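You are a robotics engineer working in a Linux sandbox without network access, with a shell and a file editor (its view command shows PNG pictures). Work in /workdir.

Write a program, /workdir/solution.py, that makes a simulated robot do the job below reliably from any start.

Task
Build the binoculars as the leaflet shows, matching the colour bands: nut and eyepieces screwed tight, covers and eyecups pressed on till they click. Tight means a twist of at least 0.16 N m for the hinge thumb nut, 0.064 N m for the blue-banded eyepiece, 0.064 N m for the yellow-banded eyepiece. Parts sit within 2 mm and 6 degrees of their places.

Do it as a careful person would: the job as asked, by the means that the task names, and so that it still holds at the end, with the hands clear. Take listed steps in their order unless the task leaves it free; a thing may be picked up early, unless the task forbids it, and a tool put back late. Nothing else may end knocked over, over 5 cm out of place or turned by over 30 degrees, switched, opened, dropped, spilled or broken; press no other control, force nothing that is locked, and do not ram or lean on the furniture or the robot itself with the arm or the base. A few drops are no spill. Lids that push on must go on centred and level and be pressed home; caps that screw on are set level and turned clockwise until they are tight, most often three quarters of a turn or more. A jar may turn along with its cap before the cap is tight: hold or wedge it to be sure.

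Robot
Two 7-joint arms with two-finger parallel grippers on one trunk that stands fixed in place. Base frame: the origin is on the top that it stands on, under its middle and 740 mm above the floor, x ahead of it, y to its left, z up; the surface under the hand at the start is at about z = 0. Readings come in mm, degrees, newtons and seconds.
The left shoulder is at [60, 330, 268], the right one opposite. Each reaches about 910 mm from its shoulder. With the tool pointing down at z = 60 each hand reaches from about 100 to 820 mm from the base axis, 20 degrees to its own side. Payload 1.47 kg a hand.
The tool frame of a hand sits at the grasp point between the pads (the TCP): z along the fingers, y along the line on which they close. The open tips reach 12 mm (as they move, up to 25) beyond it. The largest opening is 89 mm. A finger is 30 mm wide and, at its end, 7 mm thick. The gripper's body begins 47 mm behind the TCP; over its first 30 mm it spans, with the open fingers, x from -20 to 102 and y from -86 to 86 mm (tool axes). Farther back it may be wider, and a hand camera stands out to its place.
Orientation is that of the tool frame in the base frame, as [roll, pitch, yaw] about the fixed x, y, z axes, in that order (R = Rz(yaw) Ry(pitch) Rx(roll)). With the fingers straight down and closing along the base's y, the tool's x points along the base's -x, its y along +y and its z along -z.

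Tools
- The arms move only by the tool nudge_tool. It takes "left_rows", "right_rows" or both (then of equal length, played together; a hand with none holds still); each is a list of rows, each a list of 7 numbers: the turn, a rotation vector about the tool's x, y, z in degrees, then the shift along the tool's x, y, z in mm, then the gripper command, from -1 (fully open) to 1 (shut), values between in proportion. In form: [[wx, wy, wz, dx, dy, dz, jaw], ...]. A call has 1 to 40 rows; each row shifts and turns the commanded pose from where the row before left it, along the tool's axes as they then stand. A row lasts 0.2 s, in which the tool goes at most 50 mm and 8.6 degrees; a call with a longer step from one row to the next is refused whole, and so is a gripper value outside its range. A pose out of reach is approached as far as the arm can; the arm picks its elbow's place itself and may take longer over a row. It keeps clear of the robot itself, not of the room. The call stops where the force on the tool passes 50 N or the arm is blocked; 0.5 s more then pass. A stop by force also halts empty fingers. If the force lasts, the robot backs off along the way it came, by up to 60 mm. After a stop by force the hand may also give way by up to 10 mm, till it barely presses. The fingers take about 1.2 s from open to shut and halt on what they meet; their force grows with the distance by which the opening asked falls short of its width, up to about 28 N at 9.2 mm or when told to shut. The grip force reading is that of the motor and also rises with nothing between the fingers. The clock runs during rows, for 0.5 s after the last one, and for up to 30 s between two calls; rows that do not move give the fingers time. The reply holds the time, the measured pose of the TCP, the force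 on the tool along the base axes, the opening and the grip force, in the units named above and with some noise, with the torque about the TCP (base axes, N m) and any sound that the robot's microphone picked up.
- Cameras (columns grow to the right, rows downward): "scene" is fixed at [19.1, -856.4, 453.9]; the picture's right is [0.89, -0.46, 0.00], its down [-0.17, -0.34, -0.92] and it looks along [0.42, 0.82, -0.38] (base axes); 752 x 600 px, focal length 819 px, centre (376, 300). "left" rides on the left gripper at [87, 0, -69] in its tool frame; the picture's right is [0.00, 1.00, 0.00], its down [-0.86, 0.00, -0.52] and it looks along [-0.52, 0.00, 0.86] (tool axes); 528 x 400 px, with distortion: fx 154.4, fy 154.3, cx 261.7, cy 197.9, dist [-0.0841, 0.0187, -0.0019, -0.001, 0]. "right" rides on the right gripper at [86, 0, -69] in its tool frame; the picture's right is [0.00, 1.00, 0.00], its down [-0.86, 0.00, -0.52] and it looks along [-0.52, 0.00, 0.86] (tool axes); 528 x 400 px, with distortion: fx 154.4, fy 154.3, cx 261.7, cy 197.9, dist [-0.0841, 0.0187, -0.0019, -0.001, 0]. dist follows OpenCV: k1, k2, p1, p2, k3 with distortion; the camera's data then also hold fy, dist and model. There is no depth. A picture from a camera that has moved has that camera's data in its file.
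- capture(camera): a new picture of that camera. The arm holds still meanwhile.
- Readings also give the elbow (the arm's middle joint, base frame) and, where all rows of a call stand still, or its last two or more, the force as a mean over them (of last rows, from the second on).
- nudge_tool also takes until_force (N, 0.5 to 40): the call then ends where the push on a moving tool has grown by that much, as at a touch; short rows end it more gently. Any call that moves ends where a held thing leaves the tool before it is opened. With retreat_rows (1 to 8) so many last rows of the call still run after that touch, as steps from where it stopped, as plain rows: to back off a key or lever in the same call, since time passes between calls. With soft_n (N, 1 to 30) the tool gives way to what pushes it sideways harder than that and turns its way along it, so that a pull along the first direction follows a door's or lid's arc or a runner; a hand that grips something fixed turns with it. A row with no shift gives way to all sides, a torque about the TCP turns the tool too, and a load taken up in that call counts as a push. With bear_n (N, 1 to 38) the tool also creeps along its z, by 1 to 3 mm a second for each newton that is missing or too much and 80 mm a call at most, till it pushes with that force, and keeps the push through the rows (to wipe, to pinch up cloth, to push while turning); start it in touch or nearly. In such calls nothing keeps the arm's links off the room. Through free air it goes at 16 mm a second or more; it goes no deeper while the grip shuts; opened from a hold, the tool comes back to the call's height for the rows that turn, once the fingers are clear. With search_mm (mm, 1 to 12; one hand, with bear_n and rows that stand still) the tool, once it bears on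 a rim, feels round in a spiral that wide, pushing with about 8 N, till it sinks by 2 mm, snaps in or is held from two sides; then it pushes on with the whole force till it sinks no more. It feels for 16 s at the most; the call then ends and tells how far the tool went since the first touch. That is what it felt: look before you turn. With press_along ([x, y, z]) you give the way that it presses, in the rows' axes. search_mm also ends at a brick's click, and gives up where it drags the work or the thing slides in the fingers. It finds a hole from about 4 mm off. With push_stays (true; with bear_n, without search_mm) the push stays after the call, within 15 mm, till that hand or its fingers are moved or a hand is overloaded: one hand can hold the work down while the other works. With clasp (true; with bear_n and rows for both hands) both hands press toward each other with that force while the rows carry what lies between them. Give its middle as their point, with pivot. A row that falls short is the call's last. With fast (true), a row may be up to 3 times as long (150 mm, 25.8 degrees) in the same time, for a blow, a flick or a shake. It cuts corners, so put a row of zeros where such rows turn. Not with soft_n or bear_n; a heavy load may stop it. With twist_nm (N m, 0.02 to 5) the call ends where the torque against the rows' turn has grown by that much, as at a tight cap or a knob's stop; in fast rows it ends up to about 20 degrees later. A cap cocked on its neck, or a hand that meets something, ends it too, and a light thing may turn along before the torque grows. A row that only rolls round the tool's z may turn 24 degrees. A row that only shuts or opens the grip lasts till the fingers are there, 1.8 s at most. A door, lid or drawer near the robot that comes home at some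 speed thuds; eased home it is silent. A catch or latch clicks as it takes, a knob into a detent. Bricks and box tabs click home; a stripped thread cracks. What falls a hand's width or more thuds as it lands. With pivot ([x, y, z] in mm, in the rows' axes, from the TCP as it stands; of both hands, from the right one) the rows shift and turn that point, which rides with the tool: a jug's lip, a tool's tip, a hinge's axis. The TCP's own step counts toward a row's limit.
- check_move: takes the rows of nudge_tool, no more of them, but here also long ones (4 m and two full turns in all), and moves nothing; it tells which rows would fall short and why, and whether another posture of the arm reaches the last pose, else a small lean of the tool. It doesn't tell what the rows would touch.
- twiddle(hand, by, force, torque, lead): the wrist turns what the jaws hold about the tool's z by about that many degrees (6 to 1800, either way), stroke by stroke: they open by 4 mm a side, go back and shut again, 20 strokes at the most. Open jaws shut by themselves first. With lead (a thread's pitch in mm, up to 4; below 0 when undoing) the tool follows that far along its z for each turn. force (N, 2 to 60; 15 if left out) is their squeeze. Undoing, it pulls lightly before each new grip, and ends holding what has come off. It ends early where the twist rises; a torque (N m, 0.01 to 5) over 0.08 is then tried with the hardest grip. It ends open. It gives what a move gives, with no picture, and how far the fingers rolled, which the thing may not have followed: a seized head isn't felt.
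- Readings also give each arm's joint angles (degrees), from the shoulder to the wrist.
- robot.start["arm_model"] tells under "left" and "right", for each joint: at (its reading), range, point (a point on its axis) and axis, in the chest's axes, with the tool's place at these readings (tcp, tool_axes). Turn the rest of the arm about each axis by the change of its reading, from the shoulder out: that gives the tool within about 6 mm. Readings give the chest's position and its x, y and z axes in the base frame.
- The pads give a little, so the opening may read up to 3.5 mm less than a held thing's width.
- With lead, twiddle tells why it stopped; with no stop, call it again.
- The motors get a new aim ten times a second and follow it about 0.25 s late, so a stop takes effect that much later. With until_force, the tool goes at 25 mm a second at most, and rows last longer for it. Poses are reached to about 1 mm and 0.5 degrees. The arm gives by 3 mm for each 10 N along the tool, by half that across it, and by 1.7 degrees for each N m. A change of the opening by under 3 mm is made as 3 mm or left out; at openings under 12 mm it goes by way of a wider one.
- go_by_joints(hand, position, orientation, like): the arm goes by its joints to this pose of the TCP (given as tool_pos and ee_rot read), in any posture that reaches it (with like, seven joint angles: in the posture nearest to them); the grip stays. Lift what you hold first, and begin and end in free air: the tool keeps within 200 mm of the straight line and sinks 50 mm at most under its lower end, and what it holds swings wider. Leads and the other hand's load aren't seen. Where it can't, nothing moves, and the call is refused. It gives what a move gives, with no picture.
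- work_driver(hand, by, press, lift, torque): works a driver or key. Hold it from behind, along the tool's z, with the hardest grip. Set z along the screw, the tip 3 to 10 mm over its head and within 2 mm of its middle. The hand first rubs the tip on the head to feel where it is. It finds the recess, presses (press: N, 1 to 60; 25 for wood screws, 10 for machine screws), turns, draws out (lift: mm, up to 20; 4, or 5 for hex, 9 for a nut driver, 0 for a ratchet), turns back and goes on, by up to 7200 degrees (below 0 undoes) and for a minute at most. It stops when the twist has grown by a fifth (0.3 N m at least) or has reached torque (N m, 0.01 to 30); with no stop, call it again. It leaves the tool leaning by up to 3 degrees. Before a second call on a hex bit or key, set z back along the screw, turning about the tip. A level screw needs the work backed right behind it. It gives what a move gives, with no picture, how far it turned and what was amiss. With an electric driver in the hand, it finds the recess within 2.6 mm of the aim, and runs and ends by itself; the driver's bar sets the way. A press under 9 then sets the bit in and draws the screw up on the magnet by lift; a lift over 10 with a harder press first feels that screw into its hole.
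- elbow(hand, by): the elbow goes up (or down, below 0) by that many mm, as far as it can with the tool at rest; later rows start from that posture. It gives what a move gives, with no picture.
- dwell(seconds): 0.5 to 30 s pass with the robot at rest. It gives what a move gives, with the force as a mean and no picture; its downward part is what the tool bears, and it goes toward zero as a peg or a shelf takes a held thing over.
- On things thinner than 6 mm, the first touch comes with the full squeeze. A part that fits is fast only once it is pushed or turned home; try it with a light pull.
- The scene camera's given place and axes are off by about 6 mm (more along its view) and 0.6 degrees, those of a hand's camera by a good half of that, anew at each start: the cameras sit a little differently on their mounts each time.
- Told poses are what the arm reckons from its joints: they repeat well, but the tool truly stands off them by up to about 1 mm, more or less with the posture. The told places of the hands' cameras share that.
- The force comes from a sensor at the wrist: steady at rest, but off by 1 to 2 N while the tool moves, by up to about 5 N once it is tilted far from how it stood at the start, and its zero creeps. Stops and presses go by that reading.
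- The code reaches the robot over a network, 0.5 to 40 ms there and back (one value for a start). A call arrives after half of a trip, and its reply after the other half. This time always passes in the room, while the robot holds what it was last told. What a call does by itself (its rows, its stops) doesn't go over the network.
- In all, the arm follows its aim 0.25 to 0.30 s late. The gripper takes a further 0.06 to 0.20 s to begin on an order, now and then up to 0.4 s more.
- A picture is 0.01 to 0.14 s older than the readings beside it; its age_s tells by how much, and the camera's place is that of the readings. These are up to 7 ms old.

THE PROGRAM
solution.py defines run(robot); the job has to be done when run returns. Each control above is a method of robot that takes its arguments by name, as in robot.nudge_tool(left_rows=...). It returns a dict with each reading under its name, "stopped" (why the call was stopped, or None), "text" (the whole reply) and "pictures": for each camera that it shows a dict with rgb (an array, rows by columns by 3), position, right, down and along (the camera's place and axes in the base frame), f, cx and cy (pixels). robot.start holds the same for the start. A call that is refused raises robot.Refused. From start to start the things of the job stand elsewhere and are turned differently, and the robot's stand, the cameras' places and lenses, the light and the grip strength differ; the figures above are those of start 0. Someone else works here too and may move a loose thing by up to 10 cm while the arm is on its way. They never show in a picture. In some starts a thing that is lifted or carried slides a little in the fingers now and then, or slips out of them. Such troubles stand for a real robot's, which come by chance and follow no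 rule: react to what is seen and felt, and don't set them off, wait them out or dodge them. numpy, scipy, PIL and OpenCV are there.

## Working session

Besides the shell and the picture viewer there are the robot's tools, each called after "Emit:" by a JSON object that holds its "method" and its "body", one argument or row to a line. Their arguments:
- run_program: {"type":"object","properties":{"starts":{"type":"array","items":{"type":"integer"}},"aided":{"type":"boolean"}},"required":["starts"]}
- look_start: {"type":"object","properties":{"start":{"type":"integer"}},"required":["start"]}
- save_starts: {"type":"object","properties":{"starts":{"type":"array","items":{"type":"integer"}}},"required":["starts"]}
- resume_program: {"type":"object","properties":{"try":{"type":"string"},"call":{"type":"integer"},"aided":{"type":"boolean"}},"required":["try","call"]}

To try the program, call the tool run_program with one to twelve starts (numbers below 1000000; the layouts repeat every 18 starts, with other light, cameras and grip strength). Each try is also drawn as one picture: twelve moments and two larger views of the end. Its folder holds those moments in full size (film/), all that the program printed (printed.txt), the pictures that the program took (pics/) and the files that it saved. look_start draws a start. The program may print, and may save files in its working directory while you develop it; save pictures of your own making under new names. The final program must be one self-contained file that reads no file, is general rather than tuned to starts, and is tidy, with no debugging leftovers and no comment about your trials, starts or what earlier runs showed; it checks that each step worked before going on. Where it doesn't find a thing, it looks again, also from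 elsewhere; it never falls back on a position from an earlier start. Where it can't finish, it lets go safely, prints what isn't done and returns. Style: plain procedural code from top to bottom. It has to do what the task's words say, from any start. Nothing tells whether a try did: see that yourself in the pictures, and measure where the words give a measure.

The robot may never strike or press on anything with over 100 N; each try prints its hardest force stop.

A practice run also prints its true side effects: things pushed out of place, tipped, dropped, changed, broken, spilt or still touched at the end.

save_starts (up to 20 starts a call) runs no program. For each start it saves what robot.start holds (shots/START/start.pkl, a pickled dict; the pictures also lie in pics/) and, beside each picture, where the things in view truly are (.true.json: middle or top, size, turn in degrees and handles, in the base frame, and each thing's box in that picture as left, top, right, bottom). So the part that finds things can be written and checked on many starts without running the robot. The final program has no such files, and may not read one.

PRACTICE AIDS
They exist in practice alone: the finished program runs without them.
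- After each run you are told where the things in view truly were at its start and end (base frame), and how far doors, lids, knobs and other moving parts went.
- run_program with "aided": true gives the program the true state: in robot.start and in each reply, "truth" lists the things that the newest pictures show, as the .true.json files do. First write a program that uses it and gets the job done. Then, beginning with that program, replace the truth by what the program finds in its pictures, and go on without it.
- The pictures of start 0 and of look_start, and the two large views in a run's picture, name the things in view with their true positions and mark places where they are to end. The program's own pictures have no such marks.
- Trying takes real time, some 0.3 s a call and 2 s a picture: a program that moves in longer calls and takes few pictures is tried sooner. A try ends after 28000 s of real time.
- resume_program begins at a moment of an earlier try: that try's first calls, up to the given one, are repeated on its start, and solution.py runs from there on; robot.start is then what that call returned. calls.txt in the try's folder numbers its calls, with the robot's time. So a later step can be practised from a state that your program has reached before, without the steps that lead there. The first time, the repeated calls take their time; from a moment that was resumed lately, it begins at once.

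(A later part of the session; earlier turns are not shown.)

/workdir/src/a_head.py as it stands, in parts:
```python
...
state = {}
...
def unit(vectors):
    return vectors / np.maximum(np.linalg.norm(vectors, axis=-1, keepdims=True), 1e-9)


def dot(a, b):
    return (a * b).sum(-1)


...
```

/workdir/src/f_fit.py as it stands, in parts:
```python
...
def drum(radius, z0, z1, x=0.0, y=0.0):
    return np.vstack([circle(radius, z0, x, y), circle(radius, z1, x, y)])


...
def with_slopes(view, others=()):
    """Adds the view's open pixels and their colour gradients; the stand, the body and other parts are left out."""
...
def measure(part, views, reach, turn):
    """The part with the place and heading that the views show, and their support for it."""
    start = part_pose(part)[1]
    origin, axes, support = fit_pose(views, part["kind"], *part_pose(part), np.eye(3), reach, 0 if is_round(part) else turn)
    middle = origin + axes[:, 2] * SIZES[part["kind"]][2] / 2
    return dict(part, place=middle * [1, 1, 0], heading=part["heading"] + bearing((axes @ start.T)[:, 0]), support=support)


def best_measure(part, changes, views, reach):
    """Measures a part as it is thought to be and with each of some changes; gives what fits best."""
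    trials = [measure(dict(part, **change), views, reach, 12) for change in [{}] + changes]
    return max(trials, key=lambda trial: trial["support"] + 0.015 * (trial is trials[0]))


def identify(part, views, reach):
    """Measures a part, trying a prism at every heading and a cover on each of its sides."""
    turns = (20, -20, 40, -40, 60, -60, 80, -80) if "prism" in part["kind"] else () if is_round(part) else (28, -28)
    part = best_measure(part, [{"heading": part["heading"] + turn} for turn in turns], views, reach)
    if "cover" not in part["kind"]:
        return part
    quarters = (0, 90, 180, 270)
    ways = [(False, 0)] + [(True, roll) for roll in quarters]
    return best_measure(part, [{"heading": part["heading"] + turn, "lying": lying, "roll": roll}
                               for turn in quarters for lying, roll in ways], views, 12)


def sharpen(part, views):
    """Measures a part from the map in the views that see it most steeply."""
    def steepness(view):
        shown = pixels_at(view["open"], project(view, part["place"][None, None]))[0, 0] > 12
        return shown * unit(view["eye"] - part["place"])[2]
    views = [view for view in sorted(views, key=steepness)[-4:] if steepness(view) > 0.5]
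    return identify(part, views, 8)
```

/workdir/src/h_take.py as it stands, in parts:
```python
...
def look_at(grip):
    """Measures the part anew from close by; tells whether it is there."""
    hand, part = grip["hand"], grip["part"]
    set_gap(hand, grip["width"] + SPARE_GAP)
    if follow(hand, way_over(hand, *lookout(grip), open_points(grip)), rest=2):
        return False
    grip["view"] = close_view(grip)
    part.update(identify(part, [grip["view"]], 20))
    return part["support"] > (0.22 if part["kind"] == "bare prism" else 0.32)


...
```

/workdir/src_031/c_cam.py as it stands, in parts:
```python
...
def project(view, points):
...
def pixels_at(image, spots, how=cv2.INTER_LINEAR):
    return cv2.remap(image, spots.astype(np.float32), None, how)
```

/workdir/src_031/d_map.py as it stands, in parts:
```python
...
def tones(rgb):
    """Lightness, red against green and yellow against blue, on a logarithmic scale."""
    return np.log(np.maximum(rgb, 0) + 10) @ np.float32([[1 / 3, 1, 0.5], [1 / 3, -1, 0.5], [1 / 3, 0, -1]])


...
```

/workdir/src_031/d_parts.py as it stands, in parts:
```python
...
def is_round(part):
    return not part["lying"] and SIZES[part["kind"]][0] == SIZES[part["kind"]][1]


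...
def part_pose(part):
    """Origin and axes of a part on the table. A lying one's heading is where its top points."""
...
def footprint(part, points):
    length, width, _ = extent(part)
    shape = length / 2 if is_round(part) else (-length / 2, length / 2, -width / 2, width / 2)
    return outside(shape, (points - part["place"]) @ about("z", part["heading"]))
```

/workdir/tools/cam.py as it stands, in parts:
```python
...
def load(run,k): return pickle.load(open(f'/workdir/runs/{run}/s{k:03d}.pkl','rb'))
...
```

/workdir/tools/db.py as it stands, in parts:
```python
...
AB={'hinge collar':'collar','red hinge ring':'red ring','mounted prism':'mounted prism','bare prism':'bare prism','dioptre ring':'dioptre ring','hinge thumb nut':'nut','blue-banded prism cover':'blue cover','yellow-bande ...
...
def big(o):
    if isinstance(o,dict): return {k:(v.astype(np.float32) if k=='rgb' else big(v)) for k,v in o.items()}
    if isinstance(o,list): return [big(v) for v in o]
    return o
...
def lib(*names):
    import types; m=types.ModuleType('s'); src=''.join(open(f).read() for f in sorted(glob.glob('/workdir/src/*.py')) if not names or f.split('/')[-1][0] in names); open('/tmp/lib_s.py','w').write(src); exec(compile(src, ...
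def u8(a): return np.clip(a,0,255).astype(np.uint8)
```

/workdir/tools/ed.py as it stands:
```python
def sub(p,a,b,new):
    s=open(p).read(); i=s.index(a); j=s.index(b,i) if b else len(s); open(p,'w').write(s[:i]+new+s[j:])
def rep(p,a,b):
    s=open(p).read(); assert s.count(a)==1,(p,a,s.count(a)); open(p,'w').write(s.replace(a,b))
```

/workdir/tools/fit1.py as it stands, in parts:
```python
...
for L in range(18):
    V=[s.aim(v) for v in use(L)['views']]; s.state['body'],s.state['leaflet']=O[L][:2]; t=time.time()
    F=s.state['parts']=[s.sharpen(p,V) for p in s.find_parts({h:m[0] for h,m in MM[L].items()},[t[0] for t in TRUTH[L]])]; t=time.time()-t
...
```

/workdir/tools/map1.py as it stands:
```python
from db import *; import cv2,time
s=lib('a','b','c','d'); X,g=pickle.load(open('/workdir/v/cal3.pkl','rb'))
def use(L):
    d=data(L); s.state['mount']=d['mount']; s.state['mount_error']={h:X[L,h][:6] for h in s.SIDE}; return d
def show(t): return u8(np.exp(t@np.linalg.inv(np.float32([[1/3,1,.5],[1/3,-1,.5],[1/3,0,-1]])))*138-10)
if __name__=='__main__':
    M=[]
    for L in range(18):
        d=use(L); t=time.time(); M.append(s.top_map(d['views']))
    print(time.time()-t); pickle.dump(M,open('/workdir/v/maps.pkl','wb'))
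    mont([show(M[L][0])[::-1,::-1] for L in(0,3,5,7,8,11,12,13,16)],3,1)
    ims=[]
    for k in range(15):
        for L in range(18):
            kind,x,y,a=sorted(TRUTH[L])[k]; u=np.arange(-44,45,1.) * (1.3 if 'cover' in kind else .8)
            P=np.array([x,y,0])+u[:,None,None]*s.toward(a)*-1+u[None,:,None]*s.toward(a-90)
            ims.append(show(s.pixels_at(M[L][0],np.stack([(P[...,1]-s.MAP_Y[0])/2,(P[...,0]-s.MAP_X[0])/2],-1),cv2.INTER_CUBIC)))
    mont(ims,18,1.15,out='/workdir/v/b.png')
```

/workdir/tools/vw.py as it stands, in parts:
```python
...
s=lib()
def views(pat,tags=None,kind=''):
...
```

```bash
cd /workdir/tools; sed -i "s/t=time.time()$/s.state['fitted']=[]; V=[s.with_slopes(v) for v in V]; t=time.time()/" fit1.py; (python3 fit1.py > /tmp/fit1.out 2>&1 &); cat > t4.py <<'E'
from vw import *
import time
for run in ('031_start15','031_start12','031_start4'):
  s.state.update(big(pickle.load(open(sorted(glob.glob(f'/workdir/runs/{run}/state*.pk'))[0],'rb'))))
  for v in views(run,('look_at',)):
    p=v['grip']['part']; k=p['kind']
    if not('prism' in k or 'cover' in k) or not v['truth']: continue
    T=[t for t in v['truth'] if AB.get(t['name'])==k]
    if not T: continue
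    t=min(T,key=lambda t:np.linalg.norm(t['centre']-p['place']))
    s.with_slopes(v,[o for o in v['parts'] if np.linalg.norm(o['place']-p['place'])>.01 and s.footprint(o,p['place'])<90]); t0=time.time()
    m=s.identify(p,[v],20)
    print(v['name'],k,(m['place']-t['centre'])[:2].round(1),'hd',round(m['heading']),m['lying'],m['roll'],'true',t['yaw'],t['tilt'],'sup %.2f t%.1f'%(m['support'],time.time()-t0))
E
python3 t4.py
```

```text
15:0159 mounted prism [-2.5 -1.2] hd 139 False 0 true -37.0 0 sup 0.36 t0.7
15:0163 mounted prism [-1.1 -0. ] hd 142 False 0 true -37.0 0 sup 0.46 t0.7
15:0167 mounted prism [-1.3 -0.8] hd 139 False 0 true -37.0 0 sup 0.39 t0.9
15:0186 mounted prism [-1.2  0.1] hd 78 False 0 true -104.0 0 sup 0.44 t0.8
15:0206 mounted prism [0.1 0.7] hd 131 False 0 true -49.0 0 sup 0.58 t1.0
15:0229 mounted prism [-0.1  0.4] hd 104 False 0 true -76.0 0 sup 0.58 t0.8
15:0249 bare prism [-0.2  0. ] hd 10 False 0 true 10.0 0 sup 0.35 t1.0
15:0269 bare prism [1.9 1.1] hd 32 False 0 true 34.0 0 sup 0.24 t0.9
15:0305 bare prism [1.2 0.2] hd 35 False 0 true 34.0 0 sup 0.23 t0.9
15:0341 bare prism [ 1.  -0.1] hd 35 False 0 true 34.0 0 sup 0.20 t0.9
15:0407 bare prism [2.6 0.2] hd 36 False 0 true 34.0 0 sup 0.24 t0.9
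15:0443 bare prism [1.1 0.4] hd 34 False 0 true 34.0 0 sup 0.23 t0.7
15:0479 bare prism [0.4 0. ] hd 35 False 0 true 34.0 0 sup 0.22 t0.5
12:0203 mounted prism [0.7 0.5] hd 84 False 0 true 84.0 0 sup 0.49 t0.9
12:0224 mounted prism [-0.   1.1] hd 89 False 0 true 89.0 0 sup 0.56 t0.7
12:0243 mounted prism [-1.3  0.4] hd 77 False 0 true 76.0 0 sup 0.52 t0.8
12:0264 bare prism [-0.2  0.9] hd 103 False 0 true -77.0 0 sup 0.40 t1.0
12:0335 bare prism [-0.3 -0.1] hd 160 False 0 true 160.0 0 sup 0.27 t0.9
12:0356 bare prism [-0.1  0.5] hd -62 False 0 true -61.0 0 sup 0.34 t0.9
12:0376 blue cover [-0.1 -0.6] hd 82 True 0 true 103.0 90 sup 0.60 t1.8
12:0618 blue cover [ 0.2 -0.2] hd 307 False 0 true -143.0 0 sup 0.53 t1.8
12:0622 blue cover [0.2 0.3] hd 307 False 0 true -143.0 0 sup 0.56 t2.2
12:0626 blue cover [ 0.2 -0.1] hd 307 False 0 true -143.0 0 sup 0.58 t2.3
12:0669 blue cover [-2.8 -4.3] hd 188 False 0 true -143.0 0 sup 0.41 t2.7
12:0673 blue cover [ 1.1 -0.9] hd 302 False 0 true -143.0 0 sup 0.48 t2.7
12:0717 blue cover [-0.5  1. ] hd 304 False 0 true -145.0 0 sup 0.49 t2.6
12:0721 blue cover [ 0.3 -0.5] hd 305 False 0 true -145.0 0 sup 0.50 t2.4
12:0725 blue cover [ 0.6 -1. ] hd 304 False 0 true -145.0 0 sup 0.53 t2.0
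12:0745 blue cover [0.  0.6] hd 218 True 90 true 127.0 90 sup 0.50 t1.4
12:0749 blue cover [-0.3 -0. ] hd 217 True 90 true 127.0 90 sup 0.60 t1.1
12:0808 blue cover [4.8 3.6] hd -50 False 90 true 127.0 90 sup 0.57 t1.2
12:0865 blue cover [5.  3.8] hd -50 False 90 true 128.0 90 sup 0.57 t2.1
12:0922 blue cover [5.5 3.1] hd -50 False 90 true 128.0 90 sup 0.56 t2.3
12:0979 blue cover [5.4 3.9] hd -50 False 90 true 127.0 90 sup 0.57 t2.2
12:0998 blue cover [5.4 3.5] hd -50 False 90 true 127.0 90 sup 0.56 t2.4
12:1017 blue cover [5.3 3.5] hd -51 False 90 true 127.0 90 sup 0.57 t2.0
4:0199 mounted prism [ 0.4 -0.8] hd 11 False 0 true -170.0 0 sup 0.41 t0.8
4:0221 mounted prism [-1.7  1. ] hd 8 False 0 true 5.0 0 sup 0.39 t0.9
4:0240 mounted prism [-0.6 -1.1] hd 161 False 0 true 162.0 0 sup 0.59 t0.8
4:0271 bare prism [ 0.3 -0.5] hd 169 False 0 true 169.0 0 sup 0.36 t0.9
4:0290 bare prism [-0.2 -0.9] hd 15 False 0 true 17.0 0 sup 0.41 t0.7
4:0311 blue cover [-0.1 -0.2] hd 183 True 0 true -156.0 90 sup 0.57 t1.3
4:0330 blue cover [-0.5  0.8] hd 17 True 0 true 37.0 90 sup 0.57 t1.9
4:0350 blue cover [-0.3  0.4] hd -113 False 0 true 157.0 0 sup 0.63 t2.1
4:0384 yellow cover [-11.5  -0.9] hd 276 False 0 true 27.0 90 sup 0.62 t1.9
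4:0404 yellow cover [0.4 0.3] hd -91 False 0 true 179.0 0 sup 0.57 t1.1
```

```bash
cd /workdir; cat > /tmp/e.py <<'E'
import sys; sys.path.insert(0,'/workdir/tools')
from ed import *
S='/workdir/src/'
sub(S+'f_fit.py','def best_measure(','def identify','''def band_match(part, view):
    """The share of a banded part's band, as far as it faces the camera, that shows the band's colour."""
    colour, name = part["kind"].split()
    radius, height, x, y = (15.3, 62, -10.9, -9.6 if colour == "blue" else 9.6) if name == "cover" else (11.9, 25, 0, 0)
    origin, axes = part_pose(part)
    points = origin + drum(radius, height - 2, height + 2, x, y) @ axes.T
    facing = dot(unit(points - points.mean(0)), unit(view["eye"] - points))
    seen = tones(pixels_at(view["rgb"], project(view, points[facing > 0.6 * facing.max()][None]))[0])
    _, red, yellow = (seen - tones(np.median(view["rgb"][20:200, 150:380], axis=(0, 1)))).T
    return np.mean(yellow < -0.25 if colour == "blue" else (yellow > 0.4) & (red > 0.06))


def best_measure(part, changes, views, reach):
    """Measures a part as it is thought to be and with each of some changes; gives what fits best."""
    def merit(trial):
        band = np.mean([band_match(trial, view) for view in views]) if views and part["kind"].startswith(("blue", "yellow")) else 0
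        return trial["support"] + 0.2 * band + 0.015 * (trial is trials[0])
    trials = [measure(dict(part, **change), views, reach, 12) for change in [{}] + changes]
    return max(trials, key=merit)


''')
sub(S+'f_fit.py','def identify(','def sharpen','''def identify(part, views, reach):
    """Measures a part, trying a prism at every heading and a banded part on each of its sides."""
    turns = (20, -20, 40, -40, 60, -60, 80, -80) if "prism" in part["kind"] else () if is_round(part) else (28, -28)
    part = best_measure(part, [{"heading": part["heading"] + turn} for turn in turns], views, reach)
    if "cover" in part["kind"]:
        ways = itertools.product((0, 90, 180, 270), [(False, 0)] + [(True, roll) for roll in (0, 90, 180, 270)])
    elif "eyepiece" in part["kind"]:
        ways = [(0, (False, 0))] + [(turn, (True, 0)) for turn in range(0, 360, 180 if part["lying"] else 30)]
    else:
        return part
    return best_measure(part, [{"heading": part["heading"] + turn, "lying": lying, "roll": roll} for turn, (lying, roll) in ways], views, 12)


''')
E
python3 /tmp/e.py; cd tools; sed -i "s/if not('prism' in k or 'cover' in k)/if not('eyepiece' in k or 'cover' in k)/; s/'sup %.2f t%.1f'%(m\['support'\],time.time()-t0)/'sup %.2f b%.2f'%(m['support'],s.band_match(m,v))/" t4.py; python3 t4.py; cat /tmp/fit1.out
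```

```text
12:0376 blue cover [-0.1 -0.6] hd 82 True 0 true 103.0 90 sup 0.60 b1.00
12:0618 blue cover [ 0.2 -0.2] hd 307 False 0 true -143.0 0 sup 0.53 b1.00
12:0622 blue cover [0.2 0.3] hd 307 False 0 true -143.0 0 sup 0.56 b0.90
12:0626 blue cover [ 0.2 -0.1] hd 307 False 0 true -143.0 0 sup 0.58 b0.90
12:0669 blue cover [ 0.9 -0.5] hd 304 False 0 true -143.0 0 sup 0.47 b1.00
12:0673 blue cover [ 1.1 -0.9] hd 302 False 0 true -143.0 0 sup 0.48 b1.00
12:0717 blue cover [-0.5  1. ] hd 304 False 0 true -145.0 0 sup 0.49 b1.00
12:0721 blue cover [ 0.3 -0.5] hd 305 False 0 true -145.0 0 sup 0.50 b1.00
12:0725 blue cover [ 0.6 -1. ] hd 304 False 0 true -145.0 0 sup 0.53 b1.00
12:0745 blue cover [0.  0.6] hd 218 True 90 true 127.0 90 sup 0.50 b1.00
12:0749 blue cover [-0.3 -0. ] hd 217 True 90 true 127.0 90 sup 0.60 b1.00
12:0808 blue cover [-0.7 -0.2] hd 218 True 90 true 127.0 90 sup 0.58 b1.00
12:0865 blue cover [-0.4  0.1] hd 218 True 90 true 128.0 90 sup 0.58 b1.00
12:0922 blue cover [ 0.1 -0.7] hd 218 True 90 true 128.0 90 sup 0.57 b1.00
12:0979 blue cover [-0.   0.3] hd 218 True 90 true 127.0 90 sup 0.58 b1.00
12:0998 blue cover [-0.  -0.3] hd 218 True 90 true 127.0 90 sup 0.57 b1.00
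12:1017 blue cover [-0.1 -0.3] hd 217 True 90 true 127.0 90 sup 0.58 b1.00
4:0311 blue cover [-0.1 -0.2] hd 183 True 0 true -156.0 90 sup 0.57 b1.00
4:0330 blue cover [-0.5  0.8] hd 17 True 0 true 37.0 90 sup 0.57 b1.00
4:0350 blue cover [-0.3  0.4] hd -113 False 0 true 157.0 0 sup 0.63 b1.00
4:0384 yellow cover [0.6 0.8] hd 4 True 0 true 27.0 90 sup 0.58 b1.00
4:0404 yellow cover [0.4 0.3] hd -91 False 0 true 179.0 0 sup 0.57 b1.00
4:0429 blue eyepiece [ 0.7 -0.1] hd 194 True 0 true 15.0 90 sup 0.67 b1.00
4:0474 blue eyepiece [0.5 0.7] hd 193 True 0 true -76.0 90 sup 0.59 b1.00
4:0518 blue eyepiece [ 0.5 -0.7] hd 192 True 0 true -77.0 90 sup 0.65 b1.00
4:0563 blue eyepiece [0.5 0.8] hd 186 True 0 true -83.0 90 sup 0.62 b1.00
4:0609 blue eyepiece [ 0.9 -0.3] hd 186 True 0 true -83.0 90 sup 0.68 b1.00
4:0654 blue eyepiece [0.3 0. ] hd 185 True 0 true -84.0 90 sup 0.61 b1.00
4:0674 blue eyepiece [0.3 0.3] hd -167 True 0 true -77.0 90 sup 0.71 b1.00
4:0703 blue eyepiece [1.3 0.1] hd 163 False 0 true 39.0 0 sup 0.59 b1.00
4:0741 yellow eyepiece [-0.1  0.6] hd 270 True 0 true 90.0 90 sup 0.69 b1.00
4:0761 yellow eyepiece [-0.2 -0.3] hd 153 True 0 true -117.0 90 sup 0.68 b1.00
4:0783 yellow eyepiece [0.3 0.9] hd -64 False 0 true -159.0 0 sup 0.56 b0.90
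```

```bash
cd /workdir; python3 - <<'E'
import sys; sys.path.insert(0,'/workdir/tools')
from ed import *
S='/workdir/src/'
rep(S+'f_fit.py','points[facing > 0.6 * facing.max()][None]','points[np.argsort(facing)[-16:]][None]')
rep(S+'h_take.py','(0.22 if part["kind"] == "bare prism"','(0.18 if part["kind"] == "bare prism"')
E
sleep 200; cat /tmp/fit1.out; ./mk.sh
```

```text
1408 solution.py
```

Emit:
{"method": "run_program", "body": {
  "starts": [202,203,204,205,206,207,209,211,212,213,214,215],
  "aided": true
}}

```text
start 202: the program ran to its end; ended at 2098 s after 1067 calls; force stops 8, the hardest at 86 N; side effects: pressed on the robot itself with the arm or base; picture: runs/032_start202/film.png
truly, at the start (base frame, mm): hinge collar middle [217.0, -200.0, 7.0], turned 4.0 degrees; red hinge ring middle [405.0, -108.0, 5.0], turned -47.0 degrees; mounted prism middle [463.0, -37.0, 10.0], turned 5.0 degrees; bare prism middle [234.0, 309.0, 10.0], turned 17.0 degrees; dioptre ring middle [161.0, 273.0, 5.0], turned -77.0 degrees; mounted prism middle [149.0, -93.0, 10.0], turned -170.0 degrees; bare prism middle [503.0, -353.0, 10.0], turned 169.0 degrees; dioptre ring middle [238.0, -11.0, 5.0], turned 16.0 degrees; hinge thumb nut middle [234.0, -271.0, 7.0], turned -14.0 degrees; blue-banded prism cover middle [125.0, 93.0, 29.0], turned -156.0 degrees; blue-banded eyepiece middle [386.0, -187.0, 12.0], turned 15.0 degrees; rubber eyecup middle [224.0, 97.0, 9.0], turned 158.0 degrees; yellow-banded prism cover middle [412.0, -277.0, 29.0], turned 27.0 degrees; yellow-banded eyepiece middle [359.0, 121.0, 12.0], turned 90.0 degrees; rubber eyecup middle [327.0, -230.0, 9.0], turned -19.0 degrees; binocular body middle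 [316.0, -50.0, 57.0], turned -90.0 degrees
truly, at the end (base frame, mm): red hinge ring middle [317.0, -49.0, 91.0], turned -125.0 degrees; dioptre ring middle [305.0, -86.0, 134.0], turned 43.0 degrees; dioptre ring middle [305.0, -14.0, 134.0], turned 167.0 degrees; hinge thumb nut middle [316.0, -50.0, 103.0], turned 46.0 degrees; blue-banded prism cover middle [317.0, -4.0, 94.0], turned -90.0 degrees; blue-banded eyepiece middle [306.0, -14.0, 127.0], turned 55.0 degrees; rubber eyecup middle [224.0, 96.0, 9.0], turned 156.0 degrees; yellow-banded prism cover middle [316.0, -96.0, 94.0], turned -90.0 degrees; yellow-banded eyepiece middle [305.0, -86.0, 128.0], turned -19.0 degrees; rubber eyecup middle [328.0, -230.0, 9.0], turned -15.0 degrees
Not fitted: eyecup, eyecup

start 203: the program ran to its end; ended at 1813 s after 947 calls; force stops 0; side effects: none; picture: runs/032_start203/film.png
truly, at the start (base frame, mm): hinge collar middle [463.0, -106.0, 7.0], turned 105.0 degrees; red hinge ring middle [375.0, -472.0, 5.0], turned -104.0 degrees; mounted prism middle [523.0, 179.0, 10.0], turned -175.0 degrees; bare prism middle [461.0, -31.0, 10.0], turned 21.0 degrees; dioptre ring middle [408.0, 86.0, 5.0], turned -161.0 degrees; mounted prism middle [280.0, -288.0, 10.0], turned -170.0 degrees; bare prism middle [218.0, -143.0, 10.0], turned -13.0 degrees; dioptre ring middle [320.0, -418.0, 5.0], turned -72.0 degrees; hinge thumb nut middle [478.0, -191.0, 7.0], turned 28.0 degrees; blue-banded prism cover middle [299.0, 189.0, 29.0], turned -14.0 degrees; blue-banded eyepiece middle [407.0, -160.0, 12.0], turned -32.0 degrees; rubber eyecup middle [225.0, 23.0, 9.0], turned -92.0 degrees; yellow-banded prism cover middle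 [231.0, -428.0, 29.0], turned -141.0 degrees; yellow-banded eyepiece middle [454.0, 23.0, 12.0], turned 100.0 degrees; rubber eyecup middle [387.0, -363.0, 9.0], turned 30.0 degrees; binocular leaflet middle [616.0, -149.0, 133.0], turned -91.0 degrees
truly, at the end (base frame, mm): red hinge ring middle [316.0, -100.0, 91.0], turned 45.0 degrees; dioptre ring middle [305.0, -63.0, 134.0], turned 64.0 degrees; dioptre ring middle [305.0, -135.0, 134.0], turned 153.0 degrees; hinge thumb nut middle [316.0, -100.0, 103.0], turned -69.0 degrees; blue-banded prism cover middle [316.0, -54.0, 94.0], turned -90.0 degrees; blue-banded eyepiece middle [305.0, -64.0, 128.0], turned 120.0 degrees; rubber eyecup middle [305.0, -64.0, 149.0], turned 88.0 degrees; yellow-banded prism cover middle [316.0, -146.0, 94.0], turned -90.0 degrees; yellow-banded eyepiece middle [305.0, -136.0, 127.0], turned 147.0 degrees; rubber eyecup middle [305.0, -136.0, 150.0], turned -32.0 degrees
The binoculars are built.

start 204: the program ran to its end; ended at 2305 s after 1346 calls; force stops 0; side effects: none; picture: runs/032_start204/film.png
truly, at the start (base frame, mm): hinge collar middle [408.0, 288.0, 7.0], turned -179.0 degrees; red hinge ring middle [455.0, -289.0, 5.0], turned -103.0 degrees; mounted prism middle [300.0, 325.0, 10.0], turned 154.0 degrees; bare prism middle [350.0, 247.0, 10.0], turned -68.0 degrees; dioptre ring middle [188.0, 60.0, 5.0], turned -89.0 degrees; mounted prism middle [373.0, -114.0, 10.0], turned -8.0 degrees; bare prism middle [276.0, -259.0, 10.0], turned -37.0 degrees; dioptre ring middle [391.0, -231.0, 5.0], turned 97.0 degrees; hinge thumb nut middle [425.0, -128.0, 7.0], turned 9.0 degrees; blue-banded prism cover middle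 [76.0, 176.0, 29.0], turned -98.0 degrees; blue-banded eyepiece middle [266.0, 196.0, 12.0], turned 86.0 degrees; rubber eyecup middle [377.0, 24.0, 9.0], turned -148.0 degrees; yellow-banded prism cover middle [193.0, -293.0, 29.0], turned 104.0 degrees; yellow-banded eyepiece middle [152.0, -65.0, 12.0], turned -119.0 degrees; rubber eyecup middle [84.0, -65.0, 9.0], turned -163.0 degrees; binocular leaflet middle [575.0, -17.0, 133.0], turned -84.0 degrees
truly, at the end (base frame, mm): red hinge ring middle [265.0, 0.0, 91.0], turned -102.0 degrees; dioptre ring middle [254.0, -36.0, 134.0], turned 126.0 degrees; dioptre ring middle [254.0, 36.0, 134.0], turned -98.0 degrees; hinge thumb nut middle [266.0, 0.0, 103.0], turned 45.0 degrees; blue-banded prism cover middle [266.0, 46.0, 94.0], turned -90.0 degrees; blue-banded eyepiece middle [255.0, 36.0, 128.0], turned 154.0 degrees; rubber eyecup middle [377.0, 24.0, 9.0], turned -148.0 degrees; yellow-banded prism cover middle [265.0, -46.0, 94.0], turned -90.0 degrees; yellow-banded eyepiece middle [254.0, -36.0, 127.0], turned 131.0 degrees; rubber eyecup middle [84.0, -65.0, 9.0], turned -163.0 degrees; binocular body middle [266.0, 0.0, 57.0], turned -90.0 degrees; binocular leaflet middle [575.0, -17.0, 133.0], turned -84.0 degrees
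solution.py", line 170, in <genexpr>
    return any(nudge(hand, rows[first:first + 40], **options) for first in range(0, len(rows), 40))
               ~~~~~^^^^^^^^^^^^^^^^^^^^^^^^^^^^^^^^^^^^^^^^^
  File "solution.py", line 153, in nudge
    reply = command("nudge_tool", **{hand + "_rows": [[*map(float, row), state["jaw"][hand]] for row in rows]}, **options)
  File "solution.py", line 1344, in command
    if r.get('clock', 0) > 2300 and not RESUME: raise TimeoutError('dev time cap')
                                                ^^^^^^^^^^^^^^^^^^^^^^^^^^^^^^^^^^
TimeoutError: dev time cap

start 205: the program ran to its end; ended at 838 s after 376 calls; force stops 0; side effects: none; picture: runs/032_start205/film.png
truly, at the start (base frame, mm): hinge collar middle [505.0, 273.0, 7.0], turned 122.0 degrees; red hinge ring middle [270.0, -156.0, 5.0], turned -97.0 degrees; mounted prism middle [283.0, 15.0, 10.0], turned 0.0 degrees; bare prism middle [96.0, 28.0, 10.0], turned 149.0 degrees; dioptre ring middle [282.0, 244.0, 5.0], turned 157.0 degrees; mounted prism middle [394.0, -344.0, 10.0], turned -176.0 degrees; bare prism middle [33.0, -168.0, 10.0], turned -109.0 degrees; dioptre ring middle [345.0, -150.0, 5.0], turned 83.0 degrees; hinge thumb nut middle [321.0, 139.0, 7.0], turned -63.0 degrees; blue-banded prism cover middle [201.0, 356.0, 29.0], turned -108.0 degrees; blue-banded eyepiece middle [163.0, 233.0, 12.0], turned 54.0 degrees; rubber eyecup middle [133.0, 159.0, 9.0], turned 153.0 degrees; yellow-banded prism cover middle [339.0, -242.0, 29.0], turned 108.0 degrees; yellow-banded eyepiece middle [119.0, -188.0, 12.0], turned -93.0 degrees; rubber eyecup middle [284.0, -339.0, 9.0], turned 41.0 degrees; binocular leaflet middle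 [520.0, -66.0, 133.0], turned -96.0 degrees
truly, at the end (base frame, mm): red hinge ring middle [216.0, 1.0, 91.0], turned 15.0 degrees; mounted prism middle [286.0, 15.0, 10.0], turned 0.0 degrees; bare prism middle [96.0, 28.0, 10.0], turned 149.0 degrees; dioptre ring middle [282.0, 244.0, 5.0], turned 157.0 degrees; mounted prism middle [394.0, -344.0, 10.0], turned -176.0 degrees; bare prism middle [33.0, -168.0, 10.0], turned -109.0 degrees; dioptre ring middle [345.0, -150.0, 5.0], turned 83.0 degrees; hinge thumb nut middle [256.0, 33.0, 20.0], turned -59.0 degrees; blue-banded prism cover middle [201.0, 356.0, 29.0], turned -108.0 degrees; blue-banded eyepiece middle [163.0, 233.0, 12.0], turned 54.0 degrees; rubber eyecup middle [133.0, 159.0, 9.0], turned 153.0 degrees; yellow-banded prism cover middle [339.0, -242.0, 29.0], turned 108.0 degrees; yellow-banded eyepiece middle [119.0, -188.0, 12.0], turned -93.0 degrees; rubber eyecup middle [284.0, -339.0, 9.0], turned 41.0 degrees; ribbed grip ring middle [255.0, -940.0, 13.0], turned -90.0 degrees
Not fitted: nut, mounted prism, mounted prism, bare prism, bare prism, blue cover, yellow cover, blue eyepiece, yellow eyepiece, dioptre ring, dioptre ring, eyecup, eyecup

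start 206: the program ran to its end; ended at 1101 s after 498 calls; force stops 0; side effects: none; picture: runs/032_start206/film.png
truly, at the start (base frame, mm): hinge collar middle [241.0, 367.0, 7.0], turned 144.0 degrees; red hinge ring middle [228.0, -17.0, 5.0], turned -30.0 degrees; mounted prism middle [113.0, 17.0, 10.0], turned 27.0 degrees; bare prism middle [121.0, 166.0, 10.0], turned -69.0 degrees; dioptre ring middle [310.0, 278.0, 5.0], turned -80.0 degrees; mounted prism middle [304.0, 106.0, 10.0], turned 13.0 degrees; bare prism middle [351.0, 197.0, 10.0], turned -46.0 degrees; dioptre ring middle [335.0, -171.0, 5.0], turned -19.0 degrees; hinge thumb nut middle [282.0, -240.0, 7.0], turned -151.0 degrees; blue-banded prism cover middle [206.0, 471.0, 29.0], turned 151.0 degrees; blue-banded eyepiece middle [284.0, 12.0, 12.0], turned -74.0 degrees; rubber eyecup middle [120.0, 81.0, 9.0], turned -80.0 degrees; yellow-banded prism cover middle [138.0, -167.0, 29.0], turned -15.0 degrees; yellow-banded eyepiece middle [292.0, -82.0, 12.0], turned 119.0 degrees; rubber eyecup middle [258.0, -177.0, 9.0], turned -108.0 degrees; sealed swab pack middle [565.0, 500.0, 25.0], turned -82.0 degrees
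truly, at the end (base frame, mm): hinge collar middle [216.0, 101.0, 79.0], turned 173.0 degrees; red hinge ring middle [216.0, 100.0, 91.0], turned 38.0 degrees; mounted prism middle [109.0, 28.0, 10.0], turned 22.0 degrees; bare prism middle [121.0, 166.0, 10.0], turned -69.0 degrees; dioptre ring middle [310.0, 278.0, 5.0], turned -80.0 degrees; mounted prism middle [215.0, 137.0, 73.0], turned -180.0 degrees; bare prism middle [351.0, 197.0, 10.0], turned -46.0 degrees; dioptre ring middle [335.0, -171.0, 5.0], turned -19.0 degrees; hinge thumb nut middle [216.0, 101.0, 103.0], turned -129.0 degrees; blue-banded prism cover middle [206.0, 471.0, 29.0], turned 151.0 degrees; blue-banded eyepiece middle [284.0, 12.0, 12.0], turned -74.0 degrees; rubber eyecup middle [120.0, 81.0, 9.0], turned -80.0 degrees; yellow-banded prism cover middle [138.0, -167.0, 29.0], turned -15.0 degrees; yellow-banded eyepiece middle [292.0, -82.0, 12.0], turned 119.0 degrees; rubber eyecup middle [258.0, -177.0, 9.0], turned -108.0 degrees; binocular body middle [216.0, 101.0, 57.0], turned -90.0 degrees
Not fitted: mounted prism, bare prism, bare prism, blue cover, yellow cover, blue eyepiece, yellow eyepiece, dioptre ring, dioptre ring, eyecup, eyecup

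start 207: the program ran to its end; ended at 1062 s after 609 calls; force stops 0; side effects: none; picture: runs/032_start207/film.png
truly, at the start (base frame, mm): hinge collar middle [397.0, -233.0, 7.0], turned 164.0 degrees; red hinge ring middle [195.0, -330.0, 5.0], turned -76.0 degrees; mounted prism middle [311.0, 97.0, 10.0], turned -167.0 degrees; bare prism middle [226.0, 92.0, 10.0], turned 89.0 degrees; dioptre ring middle [409.0, 165.0, 5.0], turned -35.0 degrees; mounted prism middle [179.0, -100.0, 10.0], turned -138.0 degrees; bare prism middle [110.0, -47.0, 10.0], turned -157.0 degrees; dioptre ring middle [490.0, -46.0, 5.0], turned -75.0 degrees; hinge thumb nut middle [251.0, -139.0, 7.0], turned 136.0 degrees; blue-banded prism cover middle [188.0, 274.0, 29.0], turned -149.0 degrees; blue-banded eyepiece middle [134.0, 131.0, 12.0], turned 170.0 degrees; rubber eyecup middle [473.0, 53.0, 9.0], turned 100.0 degrees; yellow-banded prism cover middle [482.0, -293.0, 29.0], turned 124.0 degrees; yellow-banded eyepiece middle [206.0, -234.0, 12.0], turned 31.0 degrees; rubber eyecup middle [407.0, -98.0, 9.0], turned -70.0 degrees; binocular body middle [316.0, -50.0, 57.0], turned -90.0 degrees
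truly, at the end (base frame, mm): red hinge ring middle [316.0, -51.0, 91.0], turned 163.0 degrees; mounted prism middle [311.0, 97.0, 10.0], turned -167.0 degrees; bare prism middle [226.0, 92.0, 10.0], turned 89.0 degrees; dioptre ring middle [409.0, 165.0, 5.0], turned -35.0 degrees; mounted prism middle [179.0, -100.0, 10.0], turned -138.0 degrees; bare prism middle [110.0, -47.0, 10.0], turned -157.0 degrees; dioptre ring middle [490.0, -46.0, 5.0], turned -75.0 degrees; hinge thumb nut middle [109.0, -211.0, 12.0], turned -108.0 degrees; blue-banded prism cover middle [188.0, 274.0, 29.0], turned -149.0 degrees; blue-banded eyepiece middle [134.0, 131.0, 12.0], turned 170.0 degrees; rubber eyecup middle [473.0, 53.0, 9.0], turned 100.0 degrees; yellow-banded prism cover middle [482.0, -293.0, 29.0], turned 124.0 degrees; yellow-banded eyepiece middle [206.0, -234.0, 12.0], turned 31.0 degrees; rubber eyecup middle [407.0, -98.0, 9.0], turned -70.0 degrees
Not fitted: nut, mounted prism, mounted prism, bare prism, bare prism, blue cover, yellow cover, blue eyepiece, yellow eyepiece, dioptre ring, dioptre ring, eyecup, eyecup

start 209: the program ran to its end; ended at 1455 s after 794 calls; force stops 0; side effects: none; picture: runs/032_start209/film.png
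truly, at the start (base frame, mm): hinge collar middle [339.0, 98.0, 7.0], turned 178.0 degrees; red hinge ring middle [231.0, -319.0, 5.0], turned 1.0 degrees; mounted prism middle [254.0, 182.0, 10.0], turned -36.0 degrees; bare prism middle [48.0, 103.0, 10.0], turned 39.0 degrees; dioptre ring middle [317.0, 330.0, 5.0], turned 166.0 degrees; mounted prism middle [151.0, -51.0, 10.0], turned 74.0 degrees; bare prism middle [229.0, -457.0, 10.0], turned -47.0 degrees; dioptre ring middle [365.0, -415.0, 5.0], turned 144.0 degrees; hinge thumb nut middle [428.0, -90.0, 7.0], turned 127.0 degrees; blue-banded prism cover middle [448.0, 250.0, 29.0], turned 141.0 degrees; blue-banded eyepiece middle [167.0, 12.0, 12.0], turned -54.0 degrees; rubber eyecup middle [235.0, 82.0, 9.0], turned 172.0 degrees; yellow-banded prism cover middle [329.0, -234.0, 29.0], turned 72.0 degrees; yellow-banded eyepiece middle [342.0, 20.0, 12.0], turned 113.0 degrees; rubber eyecup middle [114.0, -131.0, 9.0], turned 178.0 degrees; binocular body middle [266.0, -50.0, 57.0], turned -90.0 degrees
truly, at the end (base frame, mm): red hinge ring middle [266.0, -50.0, 91.0], turned -135.0 degrees; dioptre ring middle [254.0, -86.0, 134.0], turned 31.0 degrees; dioptre ring middle [255.0, -14.0, 134.0], turned 173.0 degrees; hinge thumb nut middle [266.0, -50.0, 103.0], turned 157.0 degrees; blue-banded prism cover middle [266.0, -4.0, 94.0], turned -90.0 degrees; blue-banded eyepiece middle [255.0, -14.0, 127.0], turned -147.0 degrees; rubber eyecup middle [255.0, -86.0, 148.0], turned 49.0 degrees; yellow-banded prism cover middle [266.0, -96.0, 94.0], turned -90.0 degrees; yellow-banded eyepiece middle [255.0, -86.0, 127.0], turned 177.0 degrees; rubber eyecup middle [255.0, -14.0, 149.0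], turned -75.0 degrees
The binoculars are built.

start 211: the program ran to its end; ended at 1898 s after 966 calls; force stops 0; side effects: none; picture: runs/032_start211/film.png
truly, at the start (base frame, mm): hinge collar middle [505.0, 243.0, 7.0], turned -115.0 degrees; red hinge ring middle [473.0, 198.0, 5.0], turned 173.0 degrees; mounted prism middle [368.0, 176.0, 10.0], turned 95.0 degrees; bare prism middle [202.0, 162.0, 10.0], turned -153.0 degrees; dioptre ring middle [286.0, 171.0, 5.0], turned -118.0 degrees; mounted prism middle [219.0, 59.0, 10.0], turned -4.0 degrees; bare prism middle [383.0, -175.0, 10.0], turned -79.0 degrees; dioptre ring middle [240.0, -48.0, 5.0], turned -43.0 degrees; hinge thumb nut middle [214.0, -133.0, 7.0], turned 114.0 degrees; blue-banded prism cover middle [432.0, 82.0, 29.0], turned 64.0 degrees; blue-banded eyepiece middle [581.0, 266.0, 12.0], turned -9.0 degrees; rubber eyecup middle [258.0, 370.0, 9.0], turned 155.0 degrees; yellow-banded prism cover middle [461.0, -235.0, 29.0], turned -2.0 degrees; yellow-banded eyepiece middle [454.0, -52.0, 12.0], turned 96.0 degrees; rubber eyecup middle [95.0, -123.0, 9.0], turned 28.0 degrees; binocular body middle [316.0, 50.0, 57.0], turned -90.0 degrees
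truly, at the end (base frame, mm): red hinge ring middle [317.0, 50.0, 91.0], turned -9.0 degrees; dioptre ring middle [306.0, 14.0, 134.0], turned 141.0 degrees; dioptre ring middle [306.0, 86.0, 134.0], turned -118.0 degrees; hinge thumb nut middle [317.0, 50.0, 103.0], turned -155.0 degrees; blue-banded prism cover middle [317.0, 96.0, 94.0], turned -90.0 degrees; blue-banded eyepiece middle [306.0, 86.0, 127.0], turned -168.0 degrees; rubber eyecup middle [306.0, 14.0, 148.0], turned 66.0 degrees; yellow-banded prism cover middle [317.0, 4.0, 94.0], turned -90.0 degrees; yellow-banded eyepiece middle [306.0, 14.0, 127.0], turned 174.0 degrees; rubber eyecup middle [306.0, 86.0, 150.0], turned -92.0 degrees; ribbed grip ring middle [355.0, -890.0, 13.0], turned -90.0 degrees
The binoculars are built.

start 212: the program ran to its end; ended at 1057 s after 440 calls; force stops 0; side effects: none; picture: runs/032_start212/film.png
truly, at the start (base frame, mm): hinge collar middle [391.0, 149.0, 7.0], turned -24.0 degrees; red hinge ring middle [403.0, -181.0, 5.0], turned 150.0 degrees; mounted prism middle [301.0, 224.0, 10.0], turned -94.0 degrees; bare prism middle [344.0, 329.0, 10.0], turned 34.0 degrees; dioptre ring middle [196.0, 56.0, 5.0], turned 152.0 degrees; mounted prism middle [391.0, 39.0, 10.0], turned 173.0 degrees; bare prism middle [374.0, 98.0, 10.0], turned -82.0 degrees; dioptre ring middle [534.0, -214.0, 5.0], turned 179.0 degrees; hinge thumb nut middle [467.0, -96.0, 7.0], turned 169.0 degrees; blue-banded prism cover middle [256.0, 412.0, 29.0], turned -49.0 degrees; blue-banded eyepiece middle [460.0, 235.0, 12.0], turned 75.0 degrees; rubber eyecup middle [149.0, 168.0, 9.0], turned -43.0 degrees; yellow-banded prism cover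 middle [206.0, -36.0, 29.0], turned -51.0 degrees; yellow-banded eyepiece middle [385.0, -67.0, 12.0], turned 147.0 degrees; rubber eyecup middle [455.0, 125.0, 9.0], turned 51.0 degrees; binocular body middle [316.0, 50.0, 57.0], turned -90.0 degrees
truly, at the end (base frame, mm): hinge collar middle [316.0, 50.0, 79.0], turned -128.0 degrees; red hinge ring middle [316.0, 50.0, 91.0], turned -125.0 degrees; mounted prism middle [316.0, 86.0, 73.0], turned 0.0 degrees; bare prism middle [325.0, 96.0, 93.0], turned 90.0 degrees; dioptre ring middle [196.0, 56.0, 5.0], turned 152.0 degrees; mounted prism middle [316.0, 14.0, 73.0], turned 0.0 degrees; bare prism middle [374.0, 98.0, 10.0], turned -82.0 degrees; dioptre ring middle [534.0, -214.0, 5.0], turned 179.0 degrees; hinge thumb nut middle [316.0, 50.0, 103.0], turned -58.0 degrees; blue-banded prism cover middle [256.0, 412.0, 29.0], turned -49.0 degrees; blue-banded eyepiece middle [460.0, 235.0, 12.0], turned 75.0 degrees; rubber eyecup middle [149.0, 168.0, 9.0], turned -43.0 degrees; yellow-banded prism cover middle [206.0, -36.0, 29.0], turned -51.0 degrees; yellow-banded eyepiece middle [385.0, -67.0, 12.0], turned 147.0 degrees; rubber eyecup middle [455.0, 125.0, 9.0], turned 51.0 degrees; ribbed grip ring middle [355.0, -890.0, 13.0], turned -90.0 degrees
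Not fitted: bare prism, blue cover, yellow cover, blue eyepiece, yellow eyepiece, dioptre ring, dioptre ring, eyecup, eyecup

start 213: the program ran to its end; ended at 2072 s after 1181 calls; force stops 1, the hardest at 50 N; side effects: none; picture: runs/032_start213/film.png
truly, at the start (base frame, mm): hinge collar middle [240.0, 219.0, 7.0], turned -105.0 degrees; red hinge ring middle [120.0, 154.0, 5.0], turned 21.0 degrees; mounted prism middle [190.0, 62.0, 10.0], turned -37.0 degrees; bare prism middle [339.0, 93.0, 10.0], turned 34.0 degrees; dioptre ring middle [115.0, 254.0, 5.0], turned -51.0 degrees; mounted prism middle [103.0, -8.0, 10.0], turned -49.0 degrees; bare prism middle [298.0, -111.0, 10.0], turned 10.0 degrees; dioptre ring middle [379.0, -179.0, 5.0], turned 86.0 degrees; hinge thumb nut middle [163.0, -70.0, 7.0], turned 126.0 degrees; blue-banded prism cover middle [334.0, 382.0, 29.0], turned -68.0 degrees; blue-banded eyepiece middle [179.0, -14.0, 12.0], turned -36.0 degrees; rubber eyecup middle [343.0, 186.0, 9.0], turned 142.0 degrees; yellow-banded prism cover middle [376.0, -26.0, 29.0], turned 37.0 degrees; yellow-banded eyepiece middle [309.0, -175.0, 12.0], turned -31.0 degrees; rubber eyecup middle [410.0, 86.0, 9.0], turned -149.0 degrees; binocular leaflet middle [577.0, 111.0, 133.0], turned -84.0 degrees
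truly, at the end (base frame, mm): red hinge ring middle [266.0, 50.0, 91.0], turned 94.0 degrees; mounted prism middle [265.0, 86.0, 73.0], turned -179.0 degrees; bare prism middle [275.0, 4.0, 93.0], turned -90.0 degrees; dioptre ring middle [115.0, 254.0, 5.0], turned -51.0 degrees; mounted prism middle [265.0, 14.0, 73.0], turned -180.0 degrees; bare prism middle [274.0, 96.0, 93.0], turned 90.0 degrees; dioptre ring middle [379.0, -179.0, 5.0], turned 86.0 degrees; hinge thumb nut middle [266.0, 50.0, 103.0], turned 21.0 degrees; blue-banded prism cover middle [507.0, 398.0, 30.0], turned -148.0 degrees; blue-banded eyepiece middle [179.0, -14.0, 12.0], turned -36.0 degrees; rubber eyecup middle [343.0, 186.0, 9.0], turned 142.0 degrees; yellow-banded prism cover middle [376.0, -26.0, 29.0], turned 37.0 degrees; yellow-banded eyepiece middle [309.0, -175.0, 12.0], turned -31.0 degrees; rubber eyecup middle [410.0, 86.0, 9.0], turned -149.0 degrees; ribbed grip ring middle [305.0, -890.0, 13.0], turned -90.0 degrees
Not fitted: blue cover, yellow cover, blue eyepiece, yellow eyepiece, dioptre ring, dioptre ring, eyecup, eyecup

start 214: the program ran to its end; ended at 1195 s after 932 calls; force stops 0; side effects: none; picture: runs/032_start214/film.png
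truly, at the start (base frame, mm): hinge collar middle [171.0, 252.0, 7.0], turned 169.0 degrees; red hinge ring middle [326.0, 270.0, 5.0], turned 132.0 degrees; mounted prism middle [409.0, 55.0, 10.0], turned -140.0 degrees; bare prism middle [240.0, 230.0, 10.0], turned -2.0 degrees; dioptre ring middle [143.0, 44.0, 5.0], turned -125.0 degrees; mounted prism middle [309.0, -119.0, 10.0], turned 3.0 degrees; bare prism middle [365.0, 123.0, 10.0], turned -148.0 degrees; dioptre ring middle [263.0, -17.0, 5.0], turned 121.0 degrees; blue-banded prism cover middle [99.0, 209.0, 29.0], turned 176.0 degrees; blue-banded eyepiece middle [185.0, 367.0, 12.0], turned -61.0 degrees; rubber eyecup middle [379.0, 339.0, 9.0], turned -52.0 degrees; yellow-banded prism cover middle [202.0, -279.0, 29.0], turned 78.0 degrees; yellow-banded eyepiece middle [368.0, -1.0, 12.0], turned 169.0 degrees; rubber eyecup middle [401.0, -162.0, 9.0], turned 106.0 degrees; binocular leaflet middle [585.0, 97.0, 133.0], turned -94.0 degrees; binocular body middle [266.0, 100.0, 57.0], turned -90.0 degrees
truly, at the end (base frame, mm): red hinge ring middle [266.0, 101.0, 91.0], turned -174.0 degrees; mounted prism middle [265.0, 65.0, 73.0], turned -180.0 degrees; bare prism middle [275.0, 55.0, 93.0], turned 90.0 degrees; dioptre ring middle [143.0, 44.0, 5.0], turned -125.0 degrees; mounted prism middle [266.0, 136.0, 73.0], turned 180.0 degrees; bare prism middle [275.0, 147.0, 93.0], turned -90.0 degrees; dioptre ring middle [263.0, -17.0, 5.0], turned 121.0 degrees; hinge thumb nut middle [266.0, 101.0, 103.0], turned 99.0 degrees; blue-banded prism cover middle [99.0, 209.0, 29.0], turned 175.0 degrees; blue-banded eyepiece middle [185.0, 367.0, 12.0], turned -61.0 degrees; rubber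 eyecup middle [379.0, 339.0, 9.0], turned -52.0 degrees; yellow-banded prism cover middle [202.0, -279.0, 29.0], turned 78.0 degrees; yellow-banded eyepiece middle [368.0, -1.0, 12.0], turned 169.0 degrees; rubber eyecup middle [401.0, -162.0, 9.0], turned 106.0 degrees; ribbed grip ring middle [305.0, -840.0, 13.0], turned -90.0 degrees
Not fitted: blue cover, yellow cover, blue eyepiece, yellow eyepiece, dioptre ring, dioptre ring, eyecup, eyecup

start 215: the program ran to its end; ended at 1702 s after 913 calls; force stops 0; side effects: none; picture: runs/032_start215/film.png
truly, at the start (base frame, mm): hinge collar middle [260.0, -54.0, 7.0], turned -160.0 degrees; red hinge ring middle [349.0, 187.0, 5.0], turned 148.0 degrees; mounted prism middle [173.0, -13.0, 10.0], turned -12.0 degrees; bare prism middle [412.0, 164.0, 10.0], turned 62.0 degrees; dioptre ring middle [425.0, -50.0, 5.0], turned 116.0 degrees; mounted prism middle [279.0, -117.0, 10.0], turned 161.0 degrees; bare prism middle [446.0, -195.0, 10.0], turned 106.0 degrees; dioptre ring middle [464.0, -313.0, 5.0], turned 124.0 degrees; hinge thumb nut middle [472.0, 22.0, 7.0], turned -45.0 degrees; blue-banded prism cover middle [553.0, 346.0, 29.0], turned -129.0 degrees; blue-banded eyepiece middle [248.0, 210.0, 12.0], turned 147.0 degrees; rubber eyecup middle [403.0, 396.0, 9.0], turned -133.0 degrees; yellow-banded prism cover middle [315.0, -332.0, 29.0], turned -90.0 degrees; yellow-banded eyepiece middle [200.0, 65.0, 12.0], turned -41.0 degrees; rubber eyecup middle [414.0, 90.0, 9.0], turned -52.0 degrees; binocular body middle [316.0, 50.0, 57.0], turned -90.0 degrees
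truly, at the end (base frame, mm): red hinge ring middle [316.0, 49.0, 91.0], turned -34.0 degrees; dioptre ring middle [425.0, -50.0, 5.0], turned 116.0 degrees; mounted prism middle [315.0, 14.0, 73.0], turned -180.0 degrees; bare prism middle [325.0, 3.0, 93.0], turned -90.0 degrees; dioptre ring middle [464.0, -313.0, 5.0], turned 124.0 degrees; hinge thumb nut middle [316.0, 49.0, 103.0], turned -152.0 degrees; blue-banded prism cover middle [316.0, 95.0, 95.0], turned -90.0 degrees; blue-banded eyepiece middle [248.0, 210.0, 12.0], turned 147.0 degrees; rubber eyecup middle [403.0, 396.0, 9.0], turned -133.0 degrees; yellow-banded prism cover middle [434.0, -419.0, 30.0], turned 76.0 degrees; yellow-banded eyepiece middle [200.0, 65.0, 12.0], turned -41.0 degrees; rubber eyecup middle [414.0, 90.0, 9.0], turned -52.0 degrees; ribbed grip ring middle [355.0, -890.0, 13.0], turned -90.0 degrees
Not fitted: yellow cover, blue eyepiece, yellow eyepiece, dioptre ring, dioptre ring, eyecup, eyecup
```

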